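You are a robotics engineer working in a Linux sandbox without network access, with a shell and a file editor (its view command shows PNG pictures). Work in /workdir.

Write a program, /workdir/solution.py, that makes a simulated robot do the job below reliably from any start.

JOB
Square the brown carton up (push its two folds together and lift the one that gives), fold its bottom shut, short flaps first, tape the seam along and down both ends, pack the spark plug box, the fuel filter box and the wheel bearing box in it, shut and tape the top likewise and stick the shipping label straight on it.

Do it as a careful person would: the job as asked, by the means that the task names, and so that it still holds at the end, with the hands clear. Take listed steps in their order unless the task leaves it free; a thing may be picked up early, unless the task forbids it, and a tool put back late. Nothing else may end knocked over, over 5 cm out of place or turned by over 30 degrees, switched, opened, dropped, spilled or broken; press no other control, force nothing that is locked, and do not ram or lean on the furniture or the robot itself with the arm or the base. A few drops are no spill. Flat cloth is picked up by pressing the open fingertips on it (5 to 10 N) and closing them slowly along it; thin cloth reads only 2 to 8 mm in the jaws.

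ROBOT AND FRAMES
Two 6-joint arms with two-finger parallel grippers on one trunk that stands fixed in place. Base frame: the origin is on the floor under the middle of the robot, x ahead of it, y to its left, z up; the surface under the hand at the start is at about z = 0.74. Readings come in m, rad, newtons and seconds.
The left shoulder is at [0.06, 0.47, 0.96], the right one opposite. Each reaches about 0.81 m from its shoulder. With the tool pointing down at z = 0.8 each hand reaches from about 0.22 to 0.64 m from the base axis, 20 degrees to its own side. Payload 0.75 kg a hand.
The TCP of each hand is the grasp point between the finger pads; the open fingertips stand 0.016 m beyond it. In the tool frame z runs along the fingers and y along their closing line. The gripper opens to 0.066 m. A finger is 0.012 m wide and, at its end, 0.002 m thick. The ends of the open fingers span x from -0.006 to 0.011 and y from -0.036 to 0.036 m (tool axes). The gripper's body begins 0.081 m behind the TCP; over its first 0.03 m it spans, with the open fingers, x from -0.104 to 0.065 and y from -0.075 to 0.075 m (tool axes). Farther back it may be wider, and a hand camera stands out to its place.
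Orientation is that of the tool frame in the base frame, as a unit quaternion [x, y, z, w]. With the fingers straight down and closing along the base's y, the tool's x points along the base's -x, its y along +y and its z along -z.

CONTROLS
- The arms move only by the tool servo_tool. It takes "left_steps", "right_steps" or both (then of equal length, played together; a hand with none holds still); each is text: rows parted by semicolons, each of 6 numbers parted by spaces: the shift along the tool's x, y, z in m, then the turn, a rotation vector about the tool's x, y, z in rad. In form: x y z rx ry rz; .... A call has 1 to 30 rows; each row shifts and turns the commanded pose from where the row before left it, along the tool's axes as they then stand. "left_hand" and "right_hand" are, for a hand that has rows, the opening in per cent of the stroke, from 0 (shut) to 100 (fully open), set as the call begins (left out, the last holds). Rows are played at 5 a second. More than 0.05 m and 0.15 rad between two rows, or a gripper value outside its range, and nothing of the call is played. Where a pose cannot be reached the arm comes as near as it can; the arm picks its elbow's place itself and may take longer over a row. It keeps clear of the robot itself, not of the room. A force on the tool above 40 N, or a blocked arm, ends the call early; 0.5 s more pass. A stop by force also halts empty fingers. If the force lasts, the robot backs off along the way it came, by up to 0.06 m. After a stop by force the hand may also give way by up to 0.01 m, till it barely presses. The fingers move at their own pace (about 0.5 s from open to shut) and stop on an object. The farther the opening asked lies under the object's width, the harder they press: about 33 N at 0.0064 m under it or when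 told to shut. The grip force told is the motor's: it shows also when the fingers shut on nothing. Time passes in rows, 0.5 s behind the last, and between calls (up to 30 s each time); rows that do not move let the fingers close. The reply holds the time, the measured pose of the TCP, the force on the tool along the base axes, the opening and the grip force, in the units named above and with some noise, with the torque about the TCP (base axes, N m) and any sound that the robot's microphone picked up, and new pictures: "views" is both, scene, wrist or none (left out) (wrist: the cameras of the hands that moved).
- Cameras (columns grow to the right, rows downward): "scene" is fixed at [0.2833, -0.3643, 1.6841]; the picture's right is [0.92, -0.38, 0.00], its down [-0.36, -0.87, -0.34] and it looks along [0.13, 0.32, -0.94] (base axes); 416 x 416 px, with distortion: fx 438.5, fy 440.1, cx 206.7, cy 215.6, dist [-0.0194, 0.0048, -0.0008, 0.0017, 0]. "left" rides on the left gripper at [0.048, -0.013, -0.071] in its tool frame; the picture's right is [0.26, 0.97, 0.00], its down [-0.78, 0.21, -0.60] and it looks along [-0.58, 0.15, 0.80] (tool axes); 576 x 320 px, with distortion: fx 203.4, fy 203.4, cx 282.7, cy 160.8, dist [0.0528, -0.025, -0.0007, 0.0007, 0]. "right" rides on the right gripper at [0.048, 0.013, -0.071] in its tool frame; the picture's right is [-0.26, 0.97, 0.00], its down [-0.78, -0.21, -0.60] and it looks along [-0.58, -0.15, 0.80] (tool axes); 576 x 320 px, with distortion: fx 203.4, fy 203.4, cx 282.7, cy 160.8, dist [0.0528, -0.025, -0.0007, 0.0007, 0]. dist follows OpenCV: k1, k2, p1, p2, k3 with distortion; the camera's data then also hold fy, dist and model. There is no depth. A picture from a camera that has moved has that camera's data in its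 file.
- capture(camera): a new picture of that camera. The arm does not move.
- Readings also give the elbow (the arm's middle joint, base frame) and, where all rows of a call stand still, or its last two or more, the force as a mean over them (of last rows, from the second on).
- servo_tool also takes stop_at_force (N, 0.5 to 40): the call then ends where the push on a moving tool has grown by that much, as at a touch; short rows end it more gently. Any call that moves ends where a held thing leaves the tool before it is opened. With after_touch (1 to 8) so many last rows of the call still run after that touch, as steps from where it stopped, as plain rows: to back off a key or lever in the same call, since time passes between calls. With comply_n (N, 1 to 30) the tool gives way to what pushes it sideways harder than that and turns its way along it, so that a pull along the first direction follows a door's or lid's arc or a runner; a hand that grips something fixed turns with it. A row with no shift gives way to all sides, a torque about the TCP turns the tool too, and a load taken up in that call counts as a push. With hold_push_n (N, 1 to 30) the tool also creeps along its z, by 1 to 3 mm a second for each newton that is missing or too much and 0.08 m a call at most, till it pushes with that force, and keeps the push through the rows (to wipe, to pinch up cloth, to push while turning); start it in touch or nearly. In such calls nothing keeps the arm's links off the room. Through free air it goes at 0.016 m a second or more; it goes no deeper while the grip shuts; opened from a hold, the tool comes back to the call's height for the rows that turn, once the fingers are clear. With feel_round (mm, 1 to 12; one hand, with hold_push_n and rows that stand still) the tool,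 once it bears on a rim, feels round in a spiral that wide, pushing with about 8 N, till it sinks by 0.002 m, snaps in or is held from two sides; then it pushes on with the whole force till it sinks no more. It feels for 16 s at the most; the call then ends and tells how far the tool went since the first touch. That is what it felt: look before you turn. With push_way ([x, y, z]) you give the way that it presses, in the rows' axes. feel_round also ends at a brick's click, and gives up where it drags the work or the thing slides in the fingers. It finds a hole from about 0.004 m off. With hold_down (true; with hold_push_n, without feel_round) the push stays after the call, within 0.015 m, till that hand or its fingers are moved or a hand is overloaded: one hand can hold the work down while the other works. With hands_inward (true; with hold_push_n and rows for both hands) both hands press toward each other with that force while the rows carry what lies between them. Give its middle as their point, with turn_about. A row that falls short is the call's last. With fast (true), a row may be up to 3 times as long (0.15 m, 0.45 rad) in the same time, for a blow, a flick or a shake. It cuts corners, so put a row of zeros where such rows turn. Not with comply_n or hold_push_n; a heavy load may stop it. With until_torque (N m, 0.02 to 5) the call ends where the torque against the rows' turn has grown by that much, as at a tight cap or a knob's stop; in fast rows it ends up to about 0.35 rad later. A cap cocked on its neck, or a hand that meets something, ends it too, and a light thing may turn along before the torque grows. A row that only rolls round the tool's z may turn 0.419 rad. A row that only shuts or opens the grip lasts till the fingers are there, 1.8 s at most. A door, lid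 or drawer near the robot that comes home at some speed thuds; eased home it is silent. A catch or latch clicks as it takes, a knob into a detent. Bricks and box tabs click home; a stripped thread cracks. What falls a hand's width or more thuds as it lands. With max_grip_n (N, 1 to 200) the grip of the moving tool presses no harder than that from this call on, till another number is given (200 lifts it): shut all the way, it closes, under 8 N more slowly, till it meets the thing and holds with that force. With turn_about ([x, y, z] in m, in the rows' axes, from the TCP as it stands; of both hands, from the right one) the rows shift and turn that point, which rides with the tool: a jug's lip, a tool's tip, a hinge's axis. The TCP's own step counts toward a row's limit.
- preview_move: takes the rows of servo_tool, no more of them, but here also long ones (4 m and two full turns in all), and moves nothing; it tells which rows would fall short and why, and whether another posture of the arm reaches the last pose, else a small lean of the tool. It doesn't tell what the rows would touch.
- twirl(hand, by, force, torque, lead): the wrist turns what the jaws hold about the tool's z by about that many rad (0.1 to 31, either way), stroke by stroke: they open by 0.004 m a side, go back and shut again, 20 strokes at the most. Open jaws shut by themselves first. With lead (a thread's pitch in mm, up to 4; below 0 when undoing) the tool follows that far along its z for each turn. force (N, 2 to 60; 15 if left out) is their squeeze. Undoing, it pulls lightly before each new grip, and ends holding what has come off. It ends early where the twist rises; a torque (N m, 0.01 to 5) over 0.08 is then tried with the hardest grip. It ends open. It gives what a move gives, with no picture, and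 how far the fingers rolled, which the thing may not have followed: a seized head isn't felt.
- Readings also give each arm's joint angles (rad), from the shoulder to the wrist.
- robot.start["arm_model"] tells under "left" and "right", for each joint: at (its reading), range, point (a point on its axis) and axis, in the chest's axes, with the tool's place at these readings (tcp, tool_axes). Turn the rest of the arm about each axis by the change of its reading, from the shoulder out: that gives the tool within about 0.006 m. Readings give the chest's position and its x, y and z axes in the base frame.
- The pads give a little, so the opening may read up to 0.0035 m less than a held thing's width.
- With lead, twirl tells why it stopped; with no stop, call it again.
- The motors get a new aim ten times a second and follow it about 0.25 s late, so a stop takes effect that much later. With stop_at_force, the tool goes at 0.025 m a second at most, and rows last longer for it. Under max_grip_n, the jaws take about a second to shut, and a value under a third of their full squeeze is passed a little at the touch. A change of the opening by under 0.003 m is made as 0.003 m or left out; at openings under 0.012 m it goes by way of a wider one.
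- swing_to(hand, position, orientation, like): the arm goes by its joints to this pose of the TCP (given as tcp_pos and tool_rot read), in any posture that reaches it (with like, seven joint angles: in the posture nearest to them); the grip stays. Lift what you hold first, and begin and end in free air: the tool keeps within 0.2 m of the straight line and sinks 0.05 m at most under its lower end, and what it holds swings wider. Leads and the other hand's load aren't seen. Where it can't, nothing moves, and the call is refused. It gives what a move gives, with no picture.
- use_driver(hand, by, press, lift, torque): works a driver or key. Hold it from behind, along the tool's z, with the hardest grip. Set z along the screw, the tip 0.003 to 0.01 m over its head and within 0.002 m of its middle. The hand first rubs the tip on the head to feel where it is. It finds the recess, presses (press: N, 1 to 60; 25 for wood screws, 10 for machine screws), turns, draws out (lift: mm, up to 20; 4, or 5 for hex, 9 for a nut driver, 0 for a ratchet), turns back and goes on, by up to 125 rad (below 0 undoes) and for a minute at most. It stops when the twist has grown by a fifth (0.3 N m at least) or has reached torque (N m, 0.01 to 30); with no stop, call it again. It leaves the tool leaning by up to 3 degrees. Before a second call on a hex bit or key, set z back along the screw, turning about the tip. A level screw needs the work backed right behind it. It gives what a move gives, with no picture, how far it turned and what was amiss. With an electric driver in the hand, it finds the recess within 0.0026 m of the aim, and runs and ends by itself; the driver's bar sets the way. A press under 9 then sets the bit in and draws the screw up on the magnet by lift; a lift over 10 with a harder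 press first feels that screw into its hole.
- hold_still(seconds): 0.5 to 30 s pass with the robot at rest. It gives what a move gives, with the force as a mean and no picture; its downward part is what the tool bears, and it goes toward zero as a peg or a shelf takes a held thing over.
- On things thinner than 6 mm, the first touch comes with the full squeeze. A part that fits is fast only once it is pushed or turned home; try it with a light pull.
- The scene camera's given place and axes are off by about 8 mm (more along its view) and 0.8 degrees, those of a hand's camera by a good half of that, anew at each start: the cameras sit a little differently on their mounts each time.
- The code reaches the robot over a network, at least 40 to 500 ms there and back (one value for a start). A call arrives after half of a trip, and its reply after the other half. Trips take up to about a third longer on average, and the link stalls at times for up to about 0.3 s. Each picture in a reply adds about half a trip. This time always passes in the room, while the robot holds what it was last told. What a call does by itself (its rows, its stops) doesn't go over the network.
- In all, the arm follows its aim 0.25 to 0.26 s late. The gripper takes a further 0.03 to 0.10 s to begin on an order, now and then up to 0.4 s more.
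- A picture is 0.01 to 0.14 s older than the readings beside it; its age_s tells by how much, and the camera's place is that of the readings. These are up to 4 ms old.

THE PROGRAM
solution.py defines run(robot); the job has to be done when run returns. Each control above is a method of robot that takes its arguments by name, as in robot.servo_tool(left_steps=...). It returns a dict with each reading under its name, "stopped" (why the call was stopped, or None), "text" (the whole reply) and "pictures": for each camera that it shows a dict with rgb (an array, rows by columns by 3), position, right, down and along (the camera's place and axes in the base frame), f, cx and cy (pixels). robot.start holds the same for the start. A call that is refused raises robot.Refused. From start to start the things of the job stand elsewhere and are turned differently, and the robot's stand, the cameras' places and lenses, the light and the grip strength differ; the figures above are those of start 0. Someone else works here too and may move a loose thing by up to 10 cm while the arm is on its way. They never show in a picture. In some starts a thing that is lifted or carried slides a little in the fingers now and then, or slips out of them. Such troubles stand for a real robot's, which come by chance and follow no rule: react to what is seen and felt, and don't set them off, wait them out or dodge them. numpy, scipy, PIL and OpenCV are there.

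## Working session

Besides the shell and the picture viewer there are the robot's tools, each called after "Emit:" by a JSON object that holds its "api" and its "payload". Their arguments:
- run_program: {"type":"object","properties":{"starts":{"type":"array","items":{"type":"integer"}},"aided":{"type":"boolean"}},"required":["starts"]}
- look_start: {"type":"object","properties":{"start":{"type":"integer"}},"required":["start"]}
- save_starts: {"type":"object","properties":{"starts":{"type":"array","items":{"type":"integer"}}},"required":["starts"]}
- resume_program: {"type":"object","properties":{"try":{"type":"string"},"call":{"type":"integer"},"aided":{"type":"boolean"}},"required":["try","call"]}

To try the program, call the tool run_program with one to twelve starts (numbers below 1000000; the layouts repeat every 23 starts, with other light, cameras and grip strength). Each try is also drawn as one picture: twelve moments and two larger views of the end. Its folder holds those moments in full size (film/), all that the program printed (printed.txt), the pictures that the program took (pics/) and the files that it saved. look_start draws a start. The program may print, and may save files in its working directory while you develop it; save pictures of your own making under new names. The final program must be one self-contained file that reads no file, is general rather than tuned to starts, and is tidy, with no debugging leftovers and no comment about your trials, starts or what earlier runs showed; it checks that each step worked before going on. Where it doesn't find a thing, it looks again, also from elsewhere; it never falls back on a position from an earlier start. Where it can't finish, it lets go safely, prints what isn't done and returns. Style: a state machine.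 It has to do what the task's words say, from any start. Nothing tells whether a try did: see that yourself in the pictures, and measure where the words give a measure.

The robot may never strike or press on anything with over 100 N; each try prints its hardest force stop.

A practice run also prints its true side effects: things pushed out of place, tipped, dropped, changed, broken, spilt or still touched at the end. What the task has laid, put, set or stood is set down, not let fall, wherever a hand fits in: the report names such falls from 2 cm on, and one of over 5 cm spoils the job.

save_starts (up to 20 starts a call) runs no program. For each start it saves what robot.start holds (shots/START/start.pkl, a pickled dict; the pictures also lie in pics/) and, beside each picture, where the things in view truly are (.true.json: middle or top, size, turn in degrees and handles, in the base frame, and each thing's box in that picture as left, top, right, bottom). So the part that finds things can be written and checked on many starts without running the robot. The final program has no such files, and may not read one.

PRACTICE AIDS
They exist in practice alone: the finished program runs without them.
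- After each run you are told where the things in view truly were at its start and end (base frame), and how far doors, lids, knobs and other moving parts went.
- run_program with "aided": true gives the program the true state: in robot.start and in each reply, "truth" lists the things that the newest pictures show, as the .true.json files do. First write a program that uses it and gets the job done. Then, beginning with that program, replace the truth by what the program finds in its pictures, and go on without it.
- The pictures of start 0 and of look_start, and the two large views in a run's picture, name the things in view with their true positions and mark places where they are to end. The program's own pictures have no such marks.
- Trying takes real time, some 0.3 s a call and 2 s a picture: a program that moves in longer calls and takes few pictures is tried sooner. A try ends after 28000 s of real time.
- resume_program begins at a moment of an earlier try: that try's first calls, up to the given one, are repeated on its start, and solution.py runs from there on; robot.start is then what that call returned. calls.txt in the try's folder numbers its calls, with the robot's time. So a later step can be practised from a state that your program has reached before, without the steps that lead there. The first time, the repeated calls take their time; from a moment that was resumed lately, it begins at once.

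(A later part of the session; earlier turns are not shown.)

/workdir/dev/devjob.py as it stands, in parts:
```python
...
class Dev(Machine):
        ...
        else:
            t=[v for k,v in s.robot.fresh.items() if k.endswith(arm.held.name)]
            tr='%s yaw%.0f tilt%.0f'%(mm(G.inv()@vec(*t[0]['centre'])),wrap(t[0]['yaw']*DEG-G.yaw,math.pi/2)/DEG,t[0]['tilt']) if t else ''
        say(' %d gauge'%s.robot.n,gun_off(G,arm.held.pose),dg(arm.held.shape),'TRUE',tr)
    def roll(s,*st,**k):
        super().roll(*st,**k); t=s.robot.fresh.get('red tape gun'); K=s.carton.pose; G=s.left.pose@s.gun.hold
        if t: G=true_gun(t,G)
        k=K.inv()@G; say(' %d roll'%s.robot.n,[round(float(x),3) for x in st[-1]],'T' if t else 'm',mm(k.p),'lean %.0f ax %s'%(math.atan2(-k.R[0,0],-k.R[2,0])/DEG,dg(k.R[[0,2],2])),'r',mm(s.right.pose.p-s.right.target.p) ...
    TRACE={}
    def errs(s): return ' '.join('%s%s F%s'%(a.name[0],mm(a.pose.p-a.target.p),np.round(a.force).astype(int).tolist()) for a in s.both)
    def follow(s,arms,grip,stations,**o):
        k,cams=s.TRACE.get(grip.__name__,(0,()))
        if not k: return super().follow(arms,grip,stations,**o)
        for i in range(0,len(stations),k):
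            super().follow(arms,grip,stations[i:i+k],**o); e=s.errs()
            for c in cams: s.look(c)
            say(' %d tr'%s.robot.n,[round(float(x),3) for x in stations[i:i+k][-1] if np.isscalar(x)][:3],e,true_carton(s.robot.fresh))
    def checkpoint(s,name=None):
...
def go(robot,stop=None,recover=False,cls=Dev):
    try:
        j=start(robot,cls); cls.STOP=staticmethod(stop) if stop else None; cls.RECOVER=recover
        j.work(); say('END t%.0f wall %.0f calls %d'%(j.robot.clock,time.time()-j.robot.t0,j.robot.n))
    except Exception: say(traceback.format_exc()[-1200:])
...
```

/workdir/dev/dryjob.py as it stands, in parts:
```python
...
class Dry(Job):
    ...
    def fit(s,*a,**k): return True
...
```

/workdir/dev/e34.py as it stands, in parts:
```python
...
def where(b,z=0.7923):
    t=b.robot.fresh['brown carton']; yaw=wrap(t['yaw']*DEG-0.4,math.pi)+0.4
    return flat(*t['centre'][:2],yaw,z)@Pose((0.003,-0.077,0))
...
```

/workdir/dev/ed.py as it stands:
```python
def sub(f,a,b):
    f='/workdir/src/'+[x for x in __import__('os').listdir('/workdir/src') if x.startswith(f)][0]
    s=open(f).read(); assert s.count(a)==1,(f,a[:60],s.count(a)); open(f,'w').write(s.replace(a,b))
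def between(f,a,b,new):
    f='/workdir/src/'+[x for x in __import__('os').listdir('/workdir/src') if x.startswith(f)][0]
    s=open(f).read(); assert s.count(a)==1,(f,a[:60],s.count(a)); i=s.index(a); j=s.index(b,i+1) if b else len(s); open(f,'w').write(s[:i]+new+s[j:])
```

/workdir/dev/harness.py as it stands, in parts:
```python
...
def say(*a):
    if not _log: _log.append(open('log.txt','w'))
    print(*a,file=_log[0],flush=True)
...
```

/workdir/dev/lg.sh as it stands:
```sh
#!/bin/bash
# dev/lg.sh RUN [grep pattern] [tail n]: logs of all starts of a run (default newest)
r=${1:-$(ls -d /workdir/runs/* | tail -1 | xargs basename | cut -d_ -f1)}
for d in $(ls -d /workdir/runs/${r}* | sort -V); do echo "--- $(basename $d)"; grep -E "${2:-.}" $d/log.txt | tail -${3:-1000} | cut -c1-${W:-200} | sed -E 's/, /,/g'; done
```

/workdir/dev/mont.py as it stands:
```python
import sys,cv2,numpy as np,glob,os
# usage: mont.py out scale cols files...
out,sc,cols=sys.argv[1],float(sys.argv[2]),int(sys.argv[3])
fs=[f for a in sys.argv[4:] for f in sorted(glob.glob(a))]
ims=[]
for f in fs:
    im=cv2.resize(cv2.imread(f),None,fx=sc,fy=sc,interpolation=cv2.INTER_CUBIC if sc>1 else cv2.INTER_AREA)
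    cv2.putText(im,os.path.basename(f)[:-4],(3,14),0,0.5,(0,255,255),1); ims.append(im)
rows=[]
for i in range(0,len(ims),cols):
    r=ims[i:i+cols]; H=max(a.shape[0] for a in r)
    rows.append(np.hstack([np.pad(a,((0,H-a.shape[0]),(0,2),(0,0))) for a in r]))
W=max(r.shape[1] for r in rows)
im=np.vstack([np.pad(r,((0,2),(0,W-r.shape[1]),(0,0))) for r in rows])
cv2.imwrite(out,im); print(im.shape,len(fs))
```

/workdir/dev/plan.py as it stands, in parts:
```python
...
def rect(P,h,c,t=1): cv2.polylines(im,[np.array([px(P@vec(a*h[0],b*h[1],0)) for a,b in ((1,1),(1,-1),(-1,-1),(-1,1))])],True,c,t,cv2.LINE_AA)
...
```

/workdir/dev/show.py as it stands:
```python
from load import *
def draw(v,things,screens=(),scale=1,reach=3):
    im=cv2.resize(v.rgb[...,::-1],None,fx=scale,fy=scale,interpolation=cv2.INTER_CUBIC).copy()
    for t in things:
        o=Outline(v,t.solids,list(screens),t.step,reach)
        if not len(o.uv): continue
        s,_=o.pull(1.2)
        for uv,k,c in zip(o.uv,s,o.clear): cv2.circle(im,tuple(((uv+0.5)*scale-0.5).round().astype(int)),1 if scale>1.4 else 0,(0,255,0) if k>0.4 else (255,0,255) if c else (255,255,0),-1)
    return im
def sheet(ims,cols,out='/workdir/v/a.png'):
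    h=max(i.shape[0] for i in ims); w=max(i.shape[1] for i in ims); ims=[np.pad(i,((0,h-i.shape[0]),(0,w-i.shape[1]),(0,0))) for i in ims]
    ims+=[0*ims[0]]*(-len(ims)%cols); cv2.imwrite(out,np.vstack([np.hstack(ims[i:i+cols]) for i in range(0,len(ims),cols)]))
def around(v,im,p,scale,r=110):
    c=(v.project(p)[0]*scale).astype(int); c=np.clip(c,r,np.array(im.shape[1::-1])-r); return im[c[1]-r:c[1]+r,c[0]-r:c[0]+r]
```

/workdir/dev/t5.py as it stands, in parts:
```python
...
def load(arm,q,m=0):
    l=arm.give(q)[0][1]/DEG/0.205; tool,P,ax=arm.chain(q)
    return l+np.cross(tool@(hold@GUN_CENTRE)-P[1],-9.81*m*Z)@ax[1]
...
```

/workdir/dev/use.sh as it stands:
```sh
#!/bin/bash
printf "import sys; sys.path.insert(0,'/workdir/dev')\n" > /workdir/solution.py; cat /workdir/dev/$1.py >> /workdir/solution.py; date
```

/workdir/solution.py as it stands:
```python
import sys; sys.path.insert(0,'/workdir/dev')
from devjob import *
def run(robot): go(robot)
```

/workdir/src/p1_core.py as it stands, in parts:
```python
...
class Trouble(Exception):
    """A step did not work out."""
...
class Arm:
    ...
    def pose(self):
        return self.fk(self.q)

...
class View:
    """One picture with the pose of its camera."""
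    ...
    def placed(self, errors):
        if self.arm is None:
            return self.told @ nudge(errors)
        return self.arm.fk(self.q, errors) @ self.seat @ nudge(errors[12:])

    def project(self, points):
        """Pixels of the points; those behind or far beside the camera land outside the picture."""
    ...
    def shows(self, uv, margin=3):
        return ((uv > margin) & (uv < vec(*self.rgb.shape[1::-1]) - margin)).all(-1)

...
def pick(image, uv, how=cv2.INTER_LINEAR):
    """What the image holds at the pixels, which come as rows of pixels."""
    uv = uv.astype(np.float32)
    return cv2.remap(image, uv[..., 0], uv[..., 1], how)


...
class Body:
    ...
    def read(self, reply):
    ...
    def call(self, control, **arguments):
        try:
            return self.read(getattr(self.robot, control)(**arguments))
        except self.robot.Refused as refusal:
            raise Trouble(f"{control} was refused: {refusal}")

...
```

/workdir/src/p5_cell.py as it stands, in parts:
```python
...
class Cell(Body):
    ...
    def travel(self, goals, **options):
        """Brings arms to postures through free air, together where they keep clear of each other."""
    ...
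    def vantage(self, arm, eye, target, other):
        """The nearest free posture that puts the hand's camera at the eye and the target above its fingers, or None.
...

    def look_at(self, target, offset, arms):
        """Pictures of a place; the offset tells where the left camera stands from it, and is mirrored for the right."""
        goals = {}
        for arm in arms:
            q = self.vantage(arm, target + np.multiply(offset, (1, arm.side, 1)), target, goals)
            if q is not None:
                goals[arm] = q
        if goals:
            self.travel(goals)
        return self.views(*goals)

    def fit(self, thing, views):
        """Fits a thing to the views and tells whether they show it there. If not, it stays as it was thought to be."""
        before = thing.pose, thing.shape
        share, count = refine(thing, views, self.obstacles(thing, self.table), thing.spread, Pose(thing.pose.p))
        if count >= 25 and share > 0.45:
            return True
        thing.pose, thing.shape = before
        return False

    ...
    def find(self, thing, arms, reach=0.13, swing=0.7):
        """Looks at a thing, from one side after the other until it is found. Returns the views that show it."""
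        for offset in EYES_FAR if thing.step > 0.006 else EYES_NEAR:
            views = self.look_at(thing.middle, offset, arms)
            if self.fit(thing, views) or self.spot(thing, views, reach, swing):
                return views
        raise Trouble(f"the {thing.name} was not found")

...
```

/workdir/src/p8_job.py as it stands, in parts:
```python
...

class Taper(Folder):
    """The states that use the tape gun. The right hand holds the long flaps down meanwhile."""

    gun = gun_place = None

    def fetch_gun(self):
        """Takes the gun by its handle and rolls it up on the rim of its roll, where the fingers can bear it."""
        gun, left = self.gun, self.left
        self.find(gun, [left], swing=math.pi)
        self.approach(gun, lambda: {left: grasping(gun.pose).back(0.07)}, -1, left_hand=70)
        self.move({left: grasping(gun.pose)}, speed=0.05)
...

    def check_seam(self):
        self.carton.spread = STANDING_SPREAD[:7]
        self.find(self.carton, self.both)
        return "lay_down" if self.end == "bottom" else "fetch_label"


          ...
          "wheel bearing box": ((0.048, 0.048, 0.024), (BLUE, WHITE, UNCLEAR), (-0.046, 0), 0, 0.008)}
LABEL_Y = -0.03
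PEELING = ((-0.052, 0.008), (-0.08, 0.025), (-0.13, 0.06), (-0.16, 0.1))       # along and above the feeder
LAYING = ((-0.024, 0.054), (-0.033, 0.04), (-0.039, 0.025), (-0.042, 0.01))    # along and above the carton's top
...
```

```bash
cd /workdir; dev/lg.sh 097; ls runs/097_start0 | head -20
```

```text
--- 097_start0
RESUMED (np.float64(0.0),'095_start0','ck_432_place.pkl')
== place top call 432 t621
 439 fit carton ok v3 0.79/326 d4,1.0 [342,15,792] h24.0 [1,90,91,42,51] TRUE [346,18,792] h23.9 s2.8 Bb90 Bt43 Fb90 Ft42 Lt88 Rb90 Rt89
 450 fit carton ok v3 0.83/591 d4,1.8 [421,63,792] h44.3 [1,91,91,41,46] TRUE [422,64,792] h42.8 s2.4 Bt43 Fb90 Ft42 Lt88 Rb90 Rt89
== place top call 451 t646
== fold_long top call 451 t646
 457 fit carton ok v3 0.73/350 d1,0.8 [422,63,792] h43.5 [2,92,95,42,44] TRUE [422,64,792] h42.7 s2.6 Bt43 Fb90 Ft42 Lt88 Rb90 Rt89
 468 fit carton ok v2 0.65/408 d1,0.6 [421,64,792] h44.1 [1,90,90,92,91] TRUE [422,64,792] h43.0 s2.5 Bt90 Ft90 Lt90 Rt90
== fetch_gun top call 469 t672
 472 fit tape g ok v2 0.64/194 d5,1.2 [641,271,775] h-1.0 TRUE [502,325,775] y-1
 477 fit tape g ok v2 0.64/225 d3,0.7 [641,274,775] h-0.4 TRUE [502,325,775] y-1
 483 gauge [-1,0,-2] [0.1,0.0,0.1] [] TRUE [1,1,-3] [1.8,0.9,0.3]
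== tape top call 485 t697
 488 gauge [-1,-4,11] [-0.4,-3.3,-1.6] [] TRUE [-2,2,5] [-0.2,-1.1,0.5]
 489 roll [-0.134,0.03,-40.0] T [-136,-4,28] lean -39 ax [2,-1] r [-3,1,-4]
 493 roll [-0.125,0.01,-40.0] T [-130,-7,8] lean -38 ax [3,-1] r [-3,1,-4]
  #494 heard: rip
 494 roll [-0.125,0.01,-40.0,5.0] T [-127,-8,8] lean -39 ax [3,-1] r [-3,1,-4]
  #495 heard: rip
 495 roll [-0.125,0.05,-40.0,5.0,1.0] T [-124,-7,54] lean -39 ax [2,-2] r [-3,1,-4]
 496 roll [-0.102,0.072,-12.0,1.5,0.0] T [-103,-6,72] lean -11 ax [0,-2] r [-3,1,-4]
  #497 heard: rip
 497 roll [-0.097,0.064,-8.0,1.5,-10.0] T [-102,-5,65] lean -6 ax [1,-2] r [-3,1,-4]
 498 roll [-0.085,0.064,-8.0,1.0,-10.0] T [-96,-6,65] lean -5 ax [1,-2] r [-3,1,-4]
  #503 heard: rip,rip,rip,rip,rip
  #504 heard: rip,rip
 504 roll [0.104,0.064,20.0,1.0,-6.0] T [101,-7,65] lean 21 ax [-1,-2] r [-3,0,-3]
  #506 heard: rip
 506 roll [0.125,0.038,72.0,-7.5,0.0] T [127,-6,36] lean 71 ax [-1,-1] r [-3,1,-1]
  #507 heard: rip,rip
 507 roll [0.125,0.01,72.0,-7.5,-1.0] T [127,-9,9] lean 71 ax [-2,-1] r [-3,0,-2]
 508 roll [0.125,0.01,50.0,-3.0,-0.5] T [127,-6,6] lean 48 ax [-1,-1] r [-3,1,-2]
 509 roll [0.125,0.01,44.0,-3.0,-0.5] T [126,-6,7] lean 43 ax [-1,-1] r [-3,1,-2]
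  #510 heard: snap
 510 roll [0.125,0.01,38.0,-3.0,-0.5] T [129,-8,8] lean 36 ax [0,-2] r [-3,1,-2]
 511 roll [0.15,0.013,43.0] T [159,-9,10] lean 40 ax [-1,-2] r [-3,1,-2]
 512 roll [0.17,0.09,35.0] T [179,-8,88] lean 32 ax [-1,-2] r [-3,1,-2]
== return_gun top call 512 t767
== check_seam top call 520 t786
 524 fit carton ok v3 0.61/694 d1,0.1 [422,64,792] h44.2 [1,90,90,92,91] TRUE [422,64,792] h43.2 s2.1 Bt90 Ft90 Lt90 Rt90
== fetch_label top call 525 t791
 528 fit label ok v2 0.95/43 d1,0.3 [542,-314,821] h1.3 TRUE [541,-316,821] y-89
 532 fit label ok v2 0.84/38 d2,0.2 [541,-315,821] h1.5 TRUE [541,-316,821] y-89
== stick_label top call 536 t813
 575 fit label ok v2 0.95/110 d3,0.1 [441,40,845] h44.3 TRUE [442,41,845] y-46
== finish top call 576 t875
END t879 wall 449 calls 577
calls.txt
ck_432_place.pkl
ck_451_fold_long.pkl
ck_451_place.pkl
ck_469_fetch_gun.pkl
ck_485_tape.pkl
ck_512_return_gun.pkl
ck_520_check_seam.pkl
ck_525_fetch_label.pkl
ck_536_stick_label.pkl
ck_576_finish.pkl
ck_index.txt
film
film.png
log.pkl
log.txt
p0437_scene.png
p0438_left.png
p0439_right.png
p0448_scene.png
```

View /workdir/runs/097_start0/film.png

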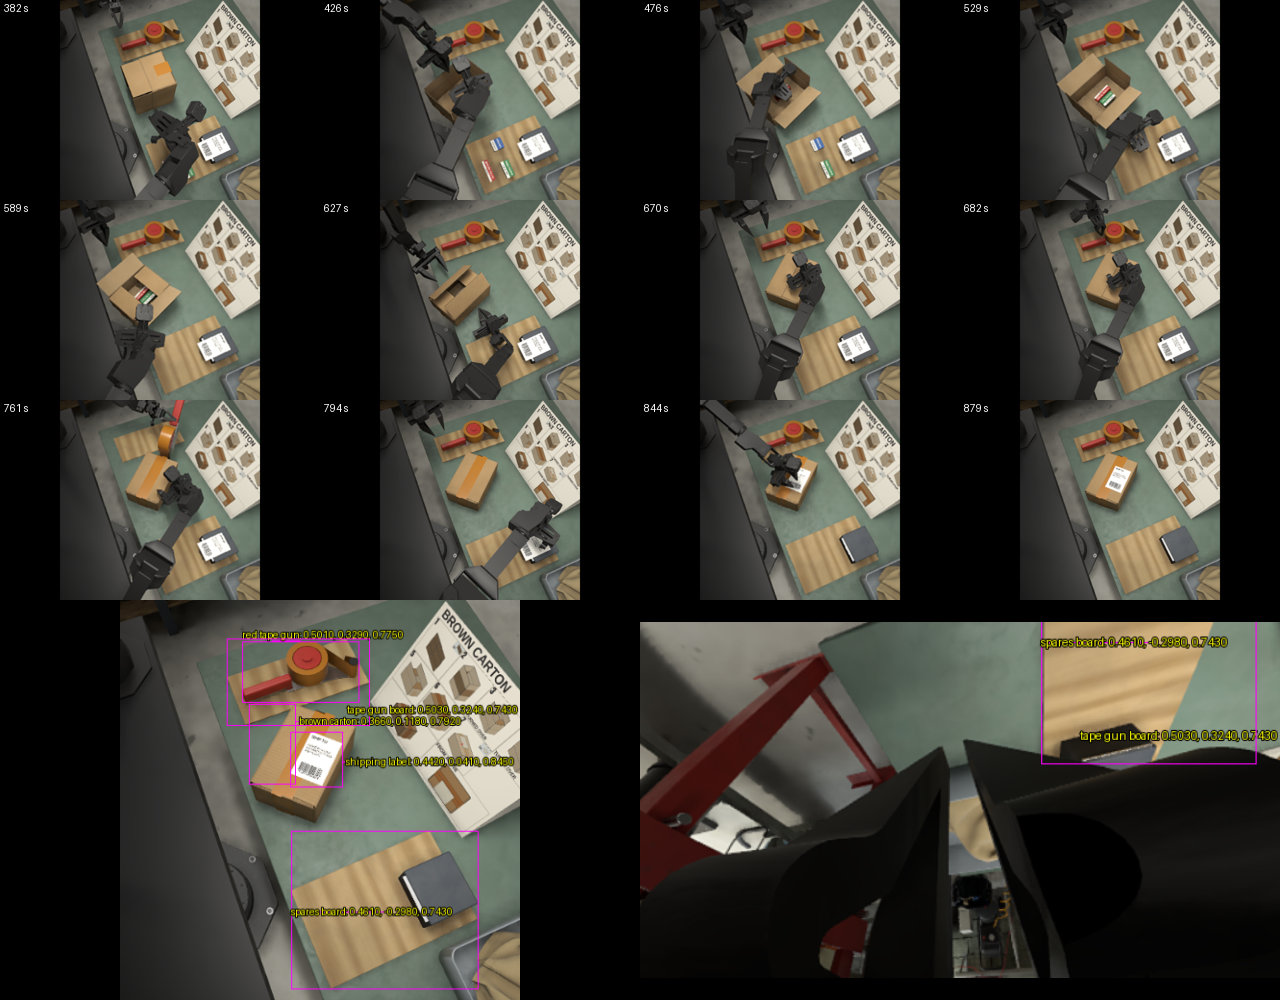

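```bash
cd /workdir; ls runs/097_start0/p05[2-7]*; python3 dev/mont.py v/a.png 1.4 2 runs/097_start0/p0523_left.png runs/097_start0/p0524_right.png runs/097_start0/p0574_left.png runs/097_start0/p0575_right.png; cat src/p3_sight.py
```

```text
runs/097_start0/p0522_scene.png
runs/097_start0/p0523_left.png
runs/097_start0/p0524_right.png
runs/097_start0/p0527_scene.png
runs/097_start0/p0528_right.png
runs/097_start0/p0531_scene.png
runs/097_start0/p0532_right.png
runs/097_start0/p0574_scene.png
runs/097_start0/p0575_left.png
(450, 1616, 3) 2


# ---------------------------------------------------------------- models of things, and finding them in pictures

@lru_cache
def prism(sides):
    """Normals of the faces of a unit prism about z, and its edges: both ends and both faces."""
    angles = np.arange(sides) * 2 * math.pi / sides
    normals = np.vstack([[rz(a) @ X for a in angles], Z, -Z])
    corners = [rz(a) @ vec(1, math.tan(math.pi / sides), 0) for a in angles]
    edges = [edge for i, c in enumerate(corners) for edge in (
        (c - Z, c + Z, i, (i + 1) % sides), (corners[i - 1] + Z, c + Z, i, sides), (corners[i - 1] - Z, c - Z, i, sides + 1))]
    return (normals, *(np.array(column) for column in zip(*edges)))


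class Solid:
    """A box, or a cylinder about its z, and the colours that it shows, the main one first."""

    def __init__(self, frame, half, colours=(), sides=4):
        self.frame, self.half, self.colours, self.sides = frame, np.asarray(half, float), colours, sides

    def placed(self, pose):
        return Solid(pose @ self.frame, self.half, self.colours, self.sides)

    def distance(self, points):
        local = abs(self.frame.inv() @ points)
        if self.sides > 4:
            local[..., 0], local[..., 1] = np.hypot(local[..., 0], local[..., 1]), 0
        out = local - self.half
        return np.linalg.norm(np.maximum(out, 0), axis=-1) + np.minimum(out.max(-1), 0)

    def points(self, step):
        """Points all over the solid."""
        half = self.half * (0.7, 0.7, 1) if self.sides > 4 else self.half
        return self.frame @ lattice(-half, half, step)

    def hides(self, eye, points):
        normals = prism(self.sides)[0]
        start, end = ((self.frame.inv() @ p) / self.half @ normals.T for p in (eye, points))
        with np.errstate(divide="ignore", invalid="ignore"):
            reach = (1 - start) / (end - start)
        enters, leaves = np.where(end < start, reach, 0).max(1), np.where(end >= start, reach, 1).min(1)
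        return (leaves - np.maximum(enters, 0)) * np.linalg.norm(points - eye, axis=1) > 0.0015

    def contour(self, eye, step):
        """Points of the outline as seen from the eye, and the way it runs there, in the solid's frame."""
        normals, start, end, first, second = prism(self.sides)
        facing = normals @ ((self.frame.inv() @ eye) / self.half) > 1
        rim = facing[first] != facing[second]
        start, run = start[rim] * self.half, (end - start)[rim] * self.half
        length = np.linalg.norm(run, axis=1)
        counts = np.round(length / step).astype(int)
        which = np.repeat(np.arange(len(run)), counts)
        shares = (np.arange(len(which)) - (counts.cumsum() - counts)[which] + 0.5) / counts[which]
        return start[which] + run[which] * shares[:, None], (run / length[:, None])[which]


class Thing:
    """Something on the table or in a hand: solids in a frame that may be found anew."""

    spread = (0.02, 0.02, 0, 0, 0, 0.1)       # how far it may be off along and about each axis, then in its shape

    def __init__(self, name, parts, pose=None, step=0.005):
        self.name, self.fixed, self.pose, self.step = name, parts, pose or Pose(), step
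        self.shape = np.zeros(0)
        self.hold = None                      # its pose in the frame of the tool that carries it

    def parts(self, shape):
        return self.fixed

    def moved(self, change, frame):
        """Pose and shape after a shift and turn in the frame and a change of the shape."""
        return frame @ nudge(change) @ frame.inv() @ self.pose, self.shape + change[6:]

    def built(self, pose, shape):
        return [part.placed(pose) for part in self.parts(shape)]

    @property
    def solids(self):
        return self.built(self.pose, self.shape)

    @property
    def middle(self):
        return np.mean([solid.frame.p for solid in self.solids], axis=0)

    @cached_property
    def cloud(self):
        return np.vstack([part.points(0.025) for part in self.parts(self.shape)])


class Outline:
    """Points on the visible outlines of solids in one view, with the edges that lie near each."""

    def __init__(self, view, solids, screens, step, reach, only=None):
        eye = view.pose.p
        chosen = [i for i, solid in enumerate(solids) if solid.colours and only in (None, i)]
        rims = [solids[i].contour(eye, step) for i in chosen]
        self.view, self.owner = view, np.repeat(chosen, [len(rim[0]) for rim in rims])
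        self.local, runs = (np.vstack(part) for part in zip(*rims))
        points = self.points(solids)
        uv = view.project(points)
        along = view.project(self.points(solids, 0.001 * runs)) - uv
        seen = view.shows(uv) & (np.linalg.norm(along, axis=1) > 0.1)
        for solid in solids + screens:
            seen[seen] = ~solid.hides(eye, points[seen])
        inward = view.project(self.points(solids, -0.01 * self.local))[seen] - uv[seen]
        self.owner, self.local, self.uv, along = self.owner[seen], self.local[seen], uv[seen], along[seen]
        along /= np.linalg.norm(along, axis=1, keepdims=True)
        self.out = along[:, ::-1] * (1, -1)
        self.out *= -np.sign((self.out * inward).sum(1))[:, None]
        self.places = self.weights = np.zeros((0, 1))
        self.clear = np.zeros(0, bool)
        if seen.any():
            self.search(solids, along, reach)

    def points(self, solids, shift=0.0):
        turns, places = (np.array([getattr(s.frame, part) for s in solids])[self.owner] for part in "Rp")
        return np.einsum("nij,nj->ni", turns, self.local + shift) + places

    def search(self, solids, along, reach):
        steps = np.arange(-reach - 3, reach + 4)
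        line = self.uv[:, None] + self.out[:, None] * steps[:, None]
        slopes = np.stack([pick(image, line) for image in self.view.slopes], -1)
        across, lengthwise = (np.linalg.norm(np.einsum("nscd,nd->nsc", slopes, way), axis=2) for way in (self.out, along))
        before, peak, after = across[:, 2:-4], across[:, 3:-3], across[:, 4:-2]
        colours = pick(self.view.colours, line, cv2.INTER_NEAREST)
        own = np.array([np.isin(np.arange(8), solid.colours) for solid in solids])[self.owner[:, None], colours]
        strength = np.clip((peak - 2 * lengthwise[:, 3:-3] - 0.01) / 0.05, 0, 1) * (peak > before) * (peak >= after)
        self.weights = (strength * own[:, :-6] * np.where(own[:, 6:], 0.5, 1.0)
                        * np.where(colours[:, 6:] == UNCLEAR, 0.3, 1.0))
        self.places = steps[3:-3] + 0.5 * (before - after) / np.minimum(before - 2 * peak + after, -1e-9) * (strength > 0)
        self.clear = (colours[:, [reach, reach + 6]] != UNCLEAR).all(1)

    def pull(self, blur):
        """How surely each point has an edge within about so many pixels, and how far out that lies."""
        odds = self.weights * np.exp(-0.5 * (self.places / blur) ** 2)
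        total = odds.sum(1)
        return total / (total + 0.2), (odds * self.places).sum(1) / (total + 1e-9)


def refine(thing, views, screens, spread, frame, blur=6.0):
    """Fits a thing's outline to the edges in the views; spread tells how far each figure may be off in the frame.

    Returns the share of the outline that has an edge, and the number of its points in clear view.
    """
    spread = np.r_[spread, np.zeros(6 + len(thing.shape) - len(spread))]
    free, change = np.nonzero(spread)[0], np.zeros(len(spread))
    for blur in np.geomspace(max(blur, 1000 * thing.step), 1.2, 11):
        solids = thing.built(*thing.moved(change, frame))
        varied = [thing.built(*thing.moved(change + 1e-4 * np.eye(len(spread))[i], frame)) for i in free]
        H, g = np.diag(spread[free] ** -2.0), -change[free] / spread[free] ** 2
        found = count = 0
        for view in views:
            line = Outline(view, solids, screens, thing.step, math.ceil(2.5 * blur))
            if not len(line.uv):
                continue
            sure, offset = line.pull(blur)
            J = np.column_stack([((view.project(line.points(s)) - line.uv) * line.out).sum(1) for s in varied]) / 1e-4
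            H += J.T @ (J * sure[:, None]) * 0.1 / blur
            g += J.T @ (sure * offset) * 0.1 / blur
            found, count = found + (sure[line.clear] > 0.4).sum(), count + line.clear.sum()
        change[free] += np.linalg.solve(H, g) * (1.5 if blur > 2 else 1.0)
    thing.pose, thing.shape = thing.moved(change, frame)
    return found / max(count, 1), count


def votes(solids, views, step, poses, against=1.0):
    """For each pose, how well the colours in the views agree with the solids standing there: -1 to 1."""
    turns, places = np.array([pose.R for pose in poses]), np.array([pose.p for pose in poses])
    total, count = np.zeros(len(poses)), 0
    for solid in solids:
        if not solid.colours:
            continue
        worth = np.float32([0, -1, -1, -0.3, -0.3, -0.3, -0.3, -0.3]) * against
        worth[list(solid.colours[1:])], worth[solid.colours[0]] = 0, 1
        inner = Solid(solid.frame, np.maximum(solid.half - 0.003, 0), sides=solid.sides).points(step)
        points = np.einsum("pij,nj->pni", turns, inner) + places[:, None]
        for view in views:
            total += worth[pick(view.colours, view.project(points).reshape(len(poses), -1, 2), cv2.INTER_NEAREST)].sum(1)
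            count += len(inner)
    return total / count


def seek(thing, views, reach, swing):
    """Puts a thing where its colours are, within a reach and a turn about the upright from where it was."""
    rng = np.random.default_rng(0)
    parts, span = thing.parts(thing.shape), vec(reach, reach, swing)
    trials = rng.uniform(-span, span, (2500, 3))
    for against, blur in ((0, 0.15), (0.3, 0.08), (1, 0.04), (1, 0.02), (1, 0.0)):
        poses = [Pose(thing.pose.p + (x, y, 0), rz(yaw) @ thing.pose.R) for x, y, yaw in trials]
        best = np.argsort(-votes(parts, views, 5 * thing.step, poses, against))[:15]
        trials = np.vstack([trials[best], np.repeat(trials[best], 25, 0) + rng.normal(0, blur * span, (375, 3))])
    thing.pose = poses[best[0]]
```

View /workdir/v/a.png

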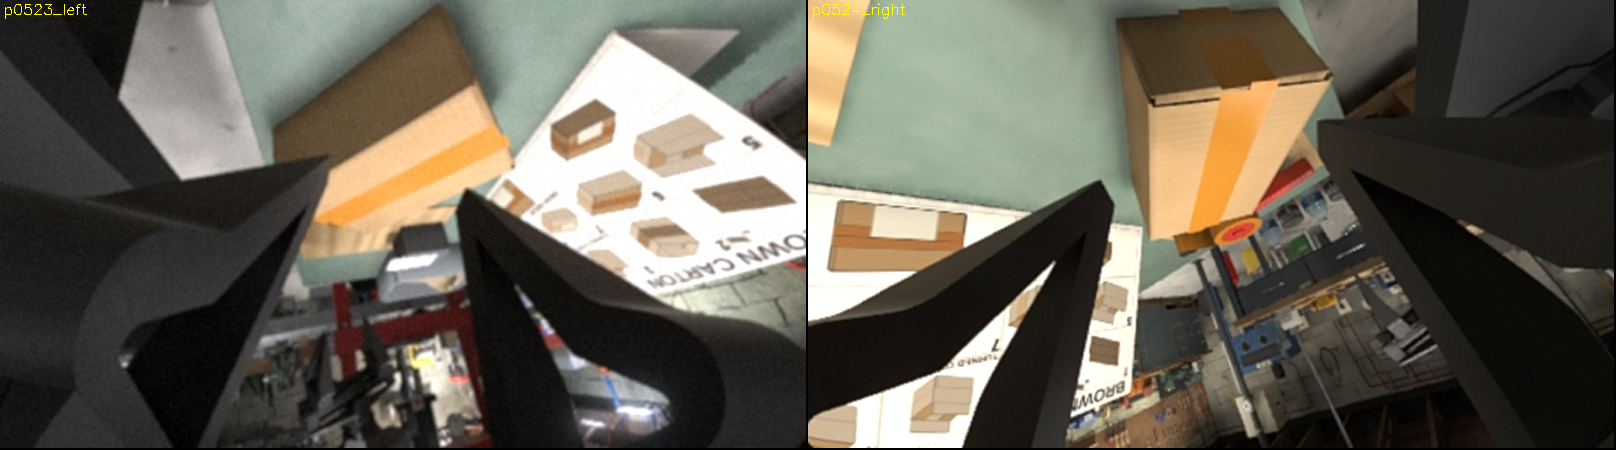

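```bash
cd /workdir; cat dev/see.py; cat dev/load.py; cat > dev/rect.py <<'E'
"""rect.py RUN_startN ckfile call... : rectified near wall | top | far wall per picture -> v/a.png"""
import sys; sys.path.insert(0,'/workdir/dev')
from devjob import *
def entries(run):
    out={}
    with open('/workdir/runs/%s/log.pkl'%run,'rb') as f:
        while True:
            try: e=pickle.load(f); out[e['n']]=e
            except EOFError: return out
def view_of(j,run,e):
    (c,p),=e['pics'].items(); p=dict(p); p['rgb']=cv2.imread('/workdir/runs/%s/%s'%(run,p['file']))[...,::-1]
    j.read(e); v=View(p,j.arms.get(c),j.casts[c]); v.pose=v.placed(j.scene_errors if v.arm is None else v.arm.errors); return v
def unfold(v,K,what='rgb'):
    s,y=np.meshgrid(np.arange(-0.22,0.22,0.001),np.arange(0.085,-0.085,-0.001))
    e=END+SHEET; P=np.stack([np.clip(s,-e,e),y,LID-np.maximum(abs(s)-e,0)],-1)
    uv=v.project(K@P).reshape(*s.shape,2); im=pick(np.ascontiguousarray(v.rgb),uv)
    eye=K.inv()@v.pose.p
    im[(s<-e)&(eye[0]>-e)|(s>e)&(eye[0]<e)]=0
    im[:8,(np.arange(440)+3)%10==0]=255
    return im
if __name__=='__main__':
    run=sys.argv[1]; j,n=pickle.load(open(glob.glob('/workdir/runs/%s/ck_%s*'%(run,sys.argv[2]))[0],'rb')); E=entries(run)
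    ims=[unfold(view_of(j,run,E[int(c)]),j.carton.pose) for c in sys.argv[3:]]
    cv2.imwrite('/workdir/v/a.png',cv2.resize(np.vstack(ims)[...,::-1],None,fx=1.6,fy=1.6))
E
python3 dev/rect.py 097_start0 525 522 523 524 575
```

```text
"""python3 dev/see.py RUN_startN call0 call1 [scale] [cols]: pictures of these calls with the model of the last checkpoint before/after"""
import sys; sys.path.insert(0,'/workdir/dev')
from devjob import *
from show import *
def ck(d,n,after=False):
    F=sorted(glob.glob(d+'/ck_*.pkl')); N=[int(os.path.basename(f).split('_')[1]) for f in F]
    f=([f for f,k in zip(F,N) if k>=n][:1] if after else [])+[f for f,k in zip(F,N) if k<=n][::-1]
    return pickle.load(open(f[0],'rb'))[0]
def views(d,a,b,j=None):
    j=j or ck(d,a); body,V=logviews(d,j); return j,[v for v in V if a<=v.e['n']<=b]
if __name__=='__main__':
    d='/workdir/runs/'+sys.argv[1]; a,b=int(sys.argv[2]),int(sys.argv[3]); j=ck(d,b,True); j,V=views(d,a,b,j)
    sheet([draw(v,[t for t in j.things if not t.hold and any(p.colours for p in t.solids)]) for v in V],int(sys.argv[4]) if len(sys.argv)>4 else 3)
import glob,pickle,json,time,os,sys
for _f in sorted(glob.glob('/workdir/src/p*.py')): exec(compile(open(_f).read(),_f,'exec'))
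np.set_printoptions(precision=4,suppress=True,linewidth=170)
def readlog(d):
    out=[]
    with open(d+'/log.pkl','rb') as f:
        while True:
            try: e=pickle.load(f); out.append({**(out[-1] if out else {}),**e})
            except EOFError: return out
class Fake:
    class Refused(Exception): pass
    def __init__(s,start): s.start=start
def logviews(d,body=None):
    L=readlog(d); body=body or Body(Fake(L[0])); V=[]
    for e in L:
        body.read(e)
        if 'arms' in e:
            for h,a in e['arms'].items(): body.arms[h].errors=a['errors']
            body.scene_errors=e['scene_errors']
        for c,p in e['pics'].items():
            v=View({**p,'rgb':cv2.imread(d+'/'+p['file'])[...,::-1].copy()},body.arms.get(c),body.casts[c]); v.file=p['file']; v.e=e
            v.pose=v.placed(body.scene_errors if v.arm is None else v.arm.errors); V.append(v)
    return body,V
```

View /workdir/v/a.png

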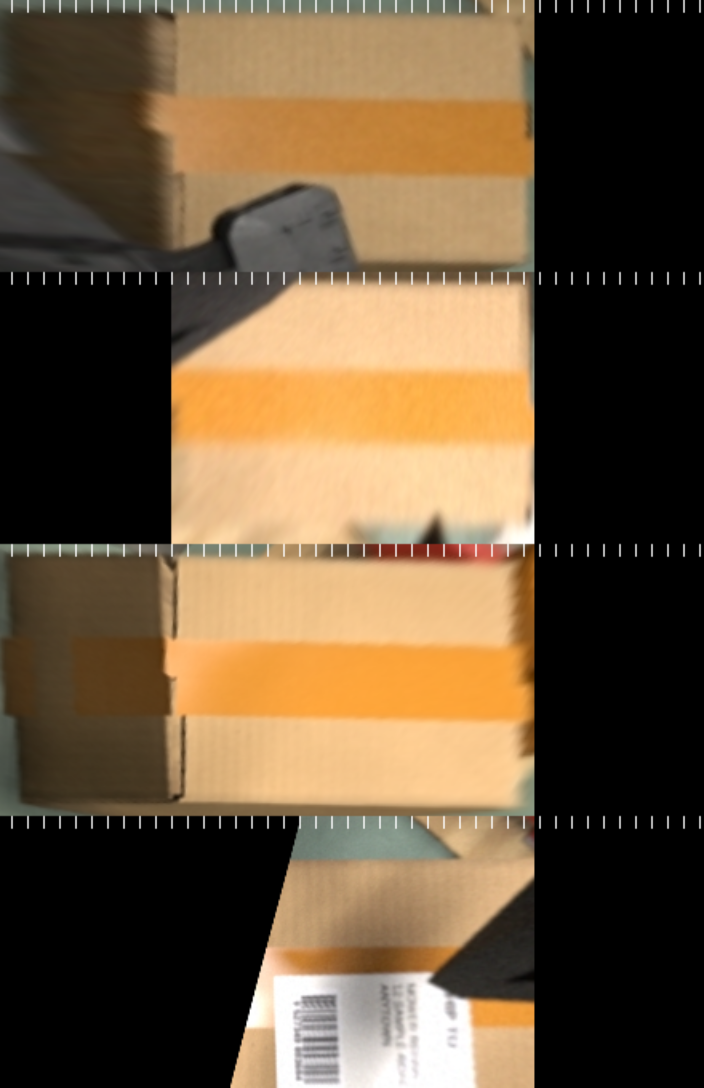

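```bash
cd /workdir
cd dev; cat ed.py; python3 - <<'E'
from ed import *
between('p5','    def look_at(self','    def fit(self','''    def look_at(self, target, offsets):
        """Pictures of a place; offsets maps arms to where their cameras are to stand from it."""
        goals = {}
        for arm, offset in offsets.items():
            q = self.vantage(arm, target + offset, target, goals)
            if q is not None:
                goals[arm] = q
        if goals:
            self.travel(goals)
        return self.views(*goals)

''')
sub('p5','''        for offset in EYES_FAR if thing.step > 0.006 else EYES_NEAR:
            views = self.look_at(thing.middle, offset, arms)''','''        for x, y, z in EYES_FAR if thing.step > 0.006 else EYES_NEAR:
            views = self.look_at(thing.middle, {arm: (x, y * arm.side, z) for arm in arms})''')
between('p8','    def check_seam(self)','\n\n# ----------------------------------------------------------------','''    def tape_in(self, view):
        """At each point of SEAM, whether the view shows tape (1), bare card (-1) or neither (0)."""
        K, x = self.carton.pose, np.clip(SEAM, -END - SHEET, END + SHEET)
        points = np.stack([K @ np.column_stack([x, 0 * x + y, LID - abs(SEAM - x)]) for y in (-0.05, -0.01, 0.01, 0.05)], 1)
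        normals = np.where((SEAM == x)[:, None], Z, np.outer(np.sign(x), K.R[:, 0]))
        sights = view.pose.p - points[:, 1]
        uv = view.project(points).reshape(-1, 4, 2)
        clear = (np.isin(pick(view.colours, uv, cv2.INTER_NEAREST), CARD) & view.shows(uv)).all(1)
        clear &= (sights * normals).sum(1) > 0.3 * np.linalg.norm(sights, axis=1)
        yellow = pick(view.tints, uv)[..., 2]
        return clear * np.sign(yellow[:, 1:3].min(1) - yellow[:, ::3].max(1) - 0.15)

    def check_seam(self):
        """Looks from both ends whether the tape lies along the seam and down the walls."""
        carton, votes = self.carton, np.zeros(len(SEAM))
        for x, y, z in EYES_ENDS:
            views = self.look_at(carton.pose.p, {arm: carton.pose.R @ (arm.side * x, arm.side * y, z) for arm in self.both})
            if not self.fit(carton, views):
                views = self.find(carton, self.both)
            votes += sum(map(self.tape_in, views))
            if (votes > 0).all():
                break
        if (votes < 0).any() or (votes > 0).mean() < 0.8:
            raise Trouble("the tape does not cover the seam and both ends")
        return "lay_down" if self.end == "bottom" else "fetch_label"
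''')
sub('p8','''

class Taper(Folder):''','''SEAM = np.r_[-END - vec(0.034, 0.018), np.linspace(-0.09, 0.09, 7), END + vec(0.018, 0.034)]    # from end to end
EYES_ENDS = ((0.26, 0.1, 0.17), (0.23, 0.17, 0.2))


class Taper(Folder):''')
sub('p8','LABEL_Y = -0.03\n','LABEL_Y = -0.035\n')
E
grep -n "look_at" /workdir/src/*.py /workdir/dev/dryjob.py; sed -n 1,200p /workdir/dev/dryjob.py
```

```text
def sub(f,a,b):
    f='/workdir/src/'+[x for x in __import__('os').listdir('/workdir/src') if x.startswith(f)][0]
    s=open(f).read(); assert s.count(a)==1,(f,a[:60],s.count(a)); open(f,'w').write(s.replace(a,b))
def between(f,a,b,new):
    f='/workdir/src/'+[x for x in __import__('os').listdir('/workdir/src') if x.startswith(f)][0]
    s=open(f).read(); assert s.count(a)==1,(f,a[:60],s.count(a)); i=s.index(a); j=s.index(b,i+1) if b else len(s); open(f,'w').write(s[:i]+new+s[j:])
/workdir/src/p5_cell.py:125:    def look_at(self, target, offsets):
/workdir/src/p5_cell.py:164:            views = self.look_at(thing.middle, {arm: (x, y * arm.side, z) for arm in arms})
/workdir/src/p8_job.py:112:            views = self.look_at(carton.pose.p, {arm: carton.pose.R @ (arm.side * x, arm.side * y, z) for arm in self.both})
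"""python3 dev/dryjob.py starts... : kinematic dry run of the whole job with a collision audit"""
import sys; sys.path.insert(0,'/workdir/dev')
import load, traceback
from load import *
WD=pickle.load(open('/workdir/dev/worlds.pkl','rb'))
def line(): return [f.lineno for f in traceback.extract_stack() if 'p7' in f.filename or 'p8' in f.filename or 'p9' in f.filename][0]
PIV=float(os.environ.get("PIV",5))
if os.environ.get('TOP'): x,y,h=map(float,os.environ['TOP'].split(',')); WORK['top']=flat(x,y,h*DEG,TABLE)
class Robot:
    class Refused(Exception): pass
class Dry(Job):
    def call(s,control,**kw):
        s.t+=0.8+0.2*max([kw[k].count(';')+1 for k in kw if k.endswith('_steps')] or [0])+kw.get('seconds',0)
        for h,a in s.arms.items():
            a.q=a.goal.copy()
            if h+'_hand' in kw: a.width=kw[h+'_hand']*STROKE/100
        s.heard+=['rip']
        if s.state=='fetch_gun' and kw.get('left_hand')==0: s.left.width=0.022
        if s.state=='fetch_box' and kw.get('right_hand')==0: s.right.width=SPARES[s.boxes[0].name][0][1]
        return {}
    def look(s,camera): s.pics+=1; s.t+=0.3
    def fit(s,*a,**k): return True
    def gauge(s,arm,sp):
        if arm is s.left: arm.held.hold=about(0.01*Z,ry(-PIV*DEG))@GUN_GRIP.inv()
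    def play(s,joints,push=None,**o):
        for a,Q in joints.items():
            w=o.get(a.name+'_hand'); 
            for t in s.things:
                if t.hold: continue
                if t.name in ('carton','flat carton') and s.state in ('square','stand_up','lay_down','place','make_room') and not s.free: continue
                D=s.clearance(a,Q,t.solids); d=D.min(); k=(s.state+s.end[0],a.name[0],t.name+'*'*s.free)
                if d<s.audit.get(k,0.012): s.audit[k]=d; s.where[k]=(Q[D.argmin()].copy(),a.width,line())
            r=min(min(*(q-a.LIMITS[:,0]),*(a.LIMITS[:,1]-q)) for q in Q); k=(s.state+s.end[0],a.name[0],'room')
            if r/DEG/1000<s.audit.get(k,0.008): s.audit[k]=r/DEG/1000
            b=min(abs(q[4]) for q in Q)/DEG; k=(s.state+s.end[0],a.name[0],'q4')
            if not s.free and b/1000<s.audit.get(k,0.018): s.audit[k]=b/1000
            b=min(q[2] for q in Q)/DEG-11.2; k=(s.state+s.end[0],a.name[0],'bend')
            if b/1000<s.audit.get(k,0.04): s.audit[k]=b/1000
        d=s.apart(joints).min(); k=(s.state+s.end[0],'','apart')
        if d<s.audit.get(k,0.02): s.audit[k]=d; s.where[k]=(0,0,line())
        Job.play(s,joints,push,**o)
    def sweep(s,*a,**k): s.free=1; Job.sweep(s,*a,**k); s.free=0
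def world(n):
    b,st,_=pickle.load(open('/workdir/runs/077_start%d/cal.pkl'%n,'rb')); e=readlog('/workdir/runs/077_start%d'%n)[-1]; r=Robot(); r.start=e
    j=Dry(r); j.t=j.pics=j.free=0; j.audit={}; j.where={}; w=WD[n]
    for h,a in j.arms.items(): a.errors=b.arms[h].errors; a.seat=b.arms[h].seat; a.q=REST.copy(); j.reset(a)
    load.survey=lambda body:(st.slabs,[],0)
    def spot(t,*a):
        t.pose=Pose(*w[{'spark plug box':'red','fuel filter box':'green','wheel bearing box':'blue'}.get(t.name,t.name)]); return True
    j.spot=spot; return j
def dry(n):
    j=world(n); j.state='take_stock'; t0=time.time(); seq=[]
    try:
        while j.state and len(seq)<60:
            seq.append(j.state); j.state=getattr(j,j.state)()
    except Trouble as e: print(n,'TROUBLE',j.state,j.end,e,[l.strip() for l in traceback.format_exc().splitlines() if 'p7' in l or 'p8' in l][-1][-40:])
    return j,seq,time.time()-t0
if __name__=='__main__':
    A={}
    for n in map(int,sys.argv[1:]):
        j,seq,t=dry(n); print('%d: t%.0f p%d d%d nip%s'%(n,j.t,j.pics,seq.count('make_room')-1,j.nip),end='; ')
        for k,d in j.audit.items():
            if d<A.get(k,(1,))[0] and not (k[2] in ('carton','tape gu','tape gun','label') and abs(d)<0.0025 and k[0][:4] in ('spla','fold','tape','retu','stic','fetc')): A[k]=(d,'%d%s'%(n,'@%d'%j.where[k][2] if k in j.where else ''))
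    o={}; print()
    for (s,a,t),(d,n) in A.items(): o.setdefault(s,[]).append('%s:%s %.0f(%s)'%(a,t[:7],d*1000,n))
    for s in o: print(s,'; '.join(o[s]))
```

```bash
cd /workdir/dev; python3 - <<'E'
s=open('dryjob.py').read()
s=s.replace("    def fit(s,*a,**k): return True\n","    def fit(s,*a,**k): return True\n    def tape_in(s,v): return np.ones(len(SEAM))\n")
open('dryjob.py','w').write(s)
s=open('devjob.py').read()
s=s.replace("    TRACE={}\n",'''    def tape_in(s,v):
        r=super().tape_in(v); keep=load.SEAM; d=np.arange(0.004,0.1,0.003); load.SEAM=np.r_[-END-SHEET-d,END+SHEET+d]
        try: f=super().tape_in(v).reshape(2,-1)
        finally: load.SEAM=keep
        if v.arm: say('  tape',v.arm.name[0],''.join('-.#'[int(x)+1] for x in r),'legs',[''.join('-.#'[int(x)+1] for x in row) for row in f if row.any()])
        return r
    TRACE={}
''')
open('devjob.py','w').write(s)
E
cat > f8.py <<'E'
from devjob import *
def run(robot): go(robot, stop=lambda s: s.state=='fetch_label')
E
cd ..; dev/use.sh f8; python3 dev/dryjob.py 0 | grep -E "TROUBLE|check_seam|: t"
```

```text
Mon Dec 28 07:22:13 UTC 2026
0: t737 p122 d0 nip0; 
check_seamb l:room 6(0)
```

Emit:
{"api": "resume_program", "payload": {"try": "097_start0", "call": 520, "aided": true}}

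```text
start 0: the program ran to its end; ended at 789 s after 4 calls; force stops 0; side effects: none; picture: runs/098_start0/film.png
truly, at the start (base frame, m): spark plug box middle [0.336, -0.331, 0.759], turned -89.0 degrees; brown carton inside top [0.417, 0.081, 0.818], turned -82.0 degrees; fuel filter box middle [0.412, -0.354, 0.763], turned -89.0 degrees; wheel bearing box middle [0.414, -0.244, 0.758], turned -89.0 degrees; shipping label middle [0.541, -0.316, 0.821], turned -89.0 degrees; brown carton left bottom flap middle [0.372, 0.11, 0.748], turned to 0.0 degrees (shut 90.0, open 0.0); brown carton front bottom flap middle [0.373, 0.075, 0.742], turned to 0.0 degrees (shut 90.0, open 0.0); spares board middle [0.46, -0.298, 0.743], turned -89.0 degrees; label feeder middle [0.567, -0.316, 0.783], turned -89.0 degrees; brown carton left wall middle [0.456, 0.121, 0.748], turned to 2.0 degrees (shut 90.0, open 0.0); brown carton back bottom flap middle [0.393, -0.074, 0.751], turned to 0.0 degrees (shut 90.0, open 0.0); brown carton back wall middle [0.481, -0.062, 0.751], turned to 178.0 degrees (shut 90.0, open 0.0); brown carton left top flap middle [0.541, 0.132, 0.748], turned to 0.0 degrees (shut 90.0, open 0.0); brown carton front top flap middle [0.549, 0.098, 0.742], turned to 0.0 degrees (shut 90.0, open 0.0); brown carton back top flap middle [0.569, -0.05, 0.751], turned to 0.0 degrees (shut 90.0, open 0.0); red tape gun middle [0.501, 0.325, 0.775], turned 0.0 degrees
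truly, at the end (base frame, m): brown carton middle [0.368, 0.118, 0.792], turned 43.0 degrees; shipping label middle [0.541, -0.316, 0.821], turned -89.0 degrees; brown carton right top flap middle [0.477, 0.114, 0.839], turned to 90.0 degrees (shut 90.0, open 0.0); brown carton left top flap middle [0.367, 0.015, 0.839], turned to 90.0 degrees (shut 90.0, open 0.0); brown carton left wall middle [0.341, -0.012, 0.792], turned to 87.5 degrees (shut 90.0, open 0.0); brown carton right wall middle [0.504, 0.141, 0.792], turned to 87.5 degrees (shut 90.0, open 0.0); red tape gun middle [0.501, 0.329, 0.775], turned 1.0 degrees; tape gun board middle [0.503, 0.324, 0.743], turned -90.0 degrees; brown carton front top flap middle [0.394, 0.091, 0.843], turned to 90.2 degrees (shut 90.0, open 0.0); brown carton back top flap middle [0.451, 0.038, 0.843], turned to 90.3 degrees (shut 90.0, open 0.0); brown carton back wall middle [0.477, 0.01, 0.792], turned to 92.5 degrees (shut 90.0, open 0.0); spares board middle [0.46, -0.298, 0.743], turned -89.0 degrees; label feeder middle [0.567, -0.316, 0.783], turned -89.0 degrees; carton leaflet middle [0.77, -0.011, 0.873], turned -84.0 degrees
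truly, parts that move: brown carton left bottom flap turns from 90 (shut) to 0 (open) degrees: 0 at the start, 0 to 0 on the way, 0 at the end; brown carton front bottom flap turns from 90 (shut) to 0 (open) degrees: 0 at the start, 0 to 90.1 on the way, 90 at the end; brown carton left wall turns from 90 (shut) to 0 (open) degrees: 2 at the start, 2 to 87.6 on the way, 87.5 at the end; brown carton back bottom flap turns from 90 (shut) to 0 (open) degrees: 0 at the start, 0 to 0 on the way, 0 at the end; brown carton back wall turns from 90 (shut) to 0 (open) degrees: 178 at the start, 92.4 to 178 on the way, 92.5 at the end; brown carton left top flap turns from 90 (shut) to 0 (open) degrees: 0 at the start, 0 to 90 on the way, 90 at the end; brown carton front top flap turns from 90 (shut) to 0 (open) degrees: 0 at the start, 0 to 90.3 on the way, 90.2 at the end; brown carton back top flap turns from 90 (shut) to 0 (open) degrees: 0 at the start, 0 to 90.3 on the way, 90.3 at the end
```

```bash
cd /workdir; dev/lg.sh 098; cp runs/097_start0/ck_525* runs/098_start0/; python3 dev/rect.py 098_start0 525 523 524; python3 dev/mont.py v/b.png 1.2 2 runs/098_start0/p0523_left.png runs/098_start0/p0524_right.png
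```

```text
--- 098_start0
RESUMED (np.float64(0.0),'097_start0','ck_520_check_seam.pkl')
== check_seam top call 520 t786
 524 fit carton ok v3 0.56/651 d0,0.1 [421,64,792] h44.2 [0,83,89,110,109] TRUE [422,64,792] h43.2 s2.1 Bt90 Ft90 Lt90 Rt90
  tape l ..######### legs ['#####--########################.']
  tape r #########.. legs ['###################--------.....']
STOP before fetch_label top call 524 t788
END t788 wall 3 calls 524
(386, 1386, 3) 2
```

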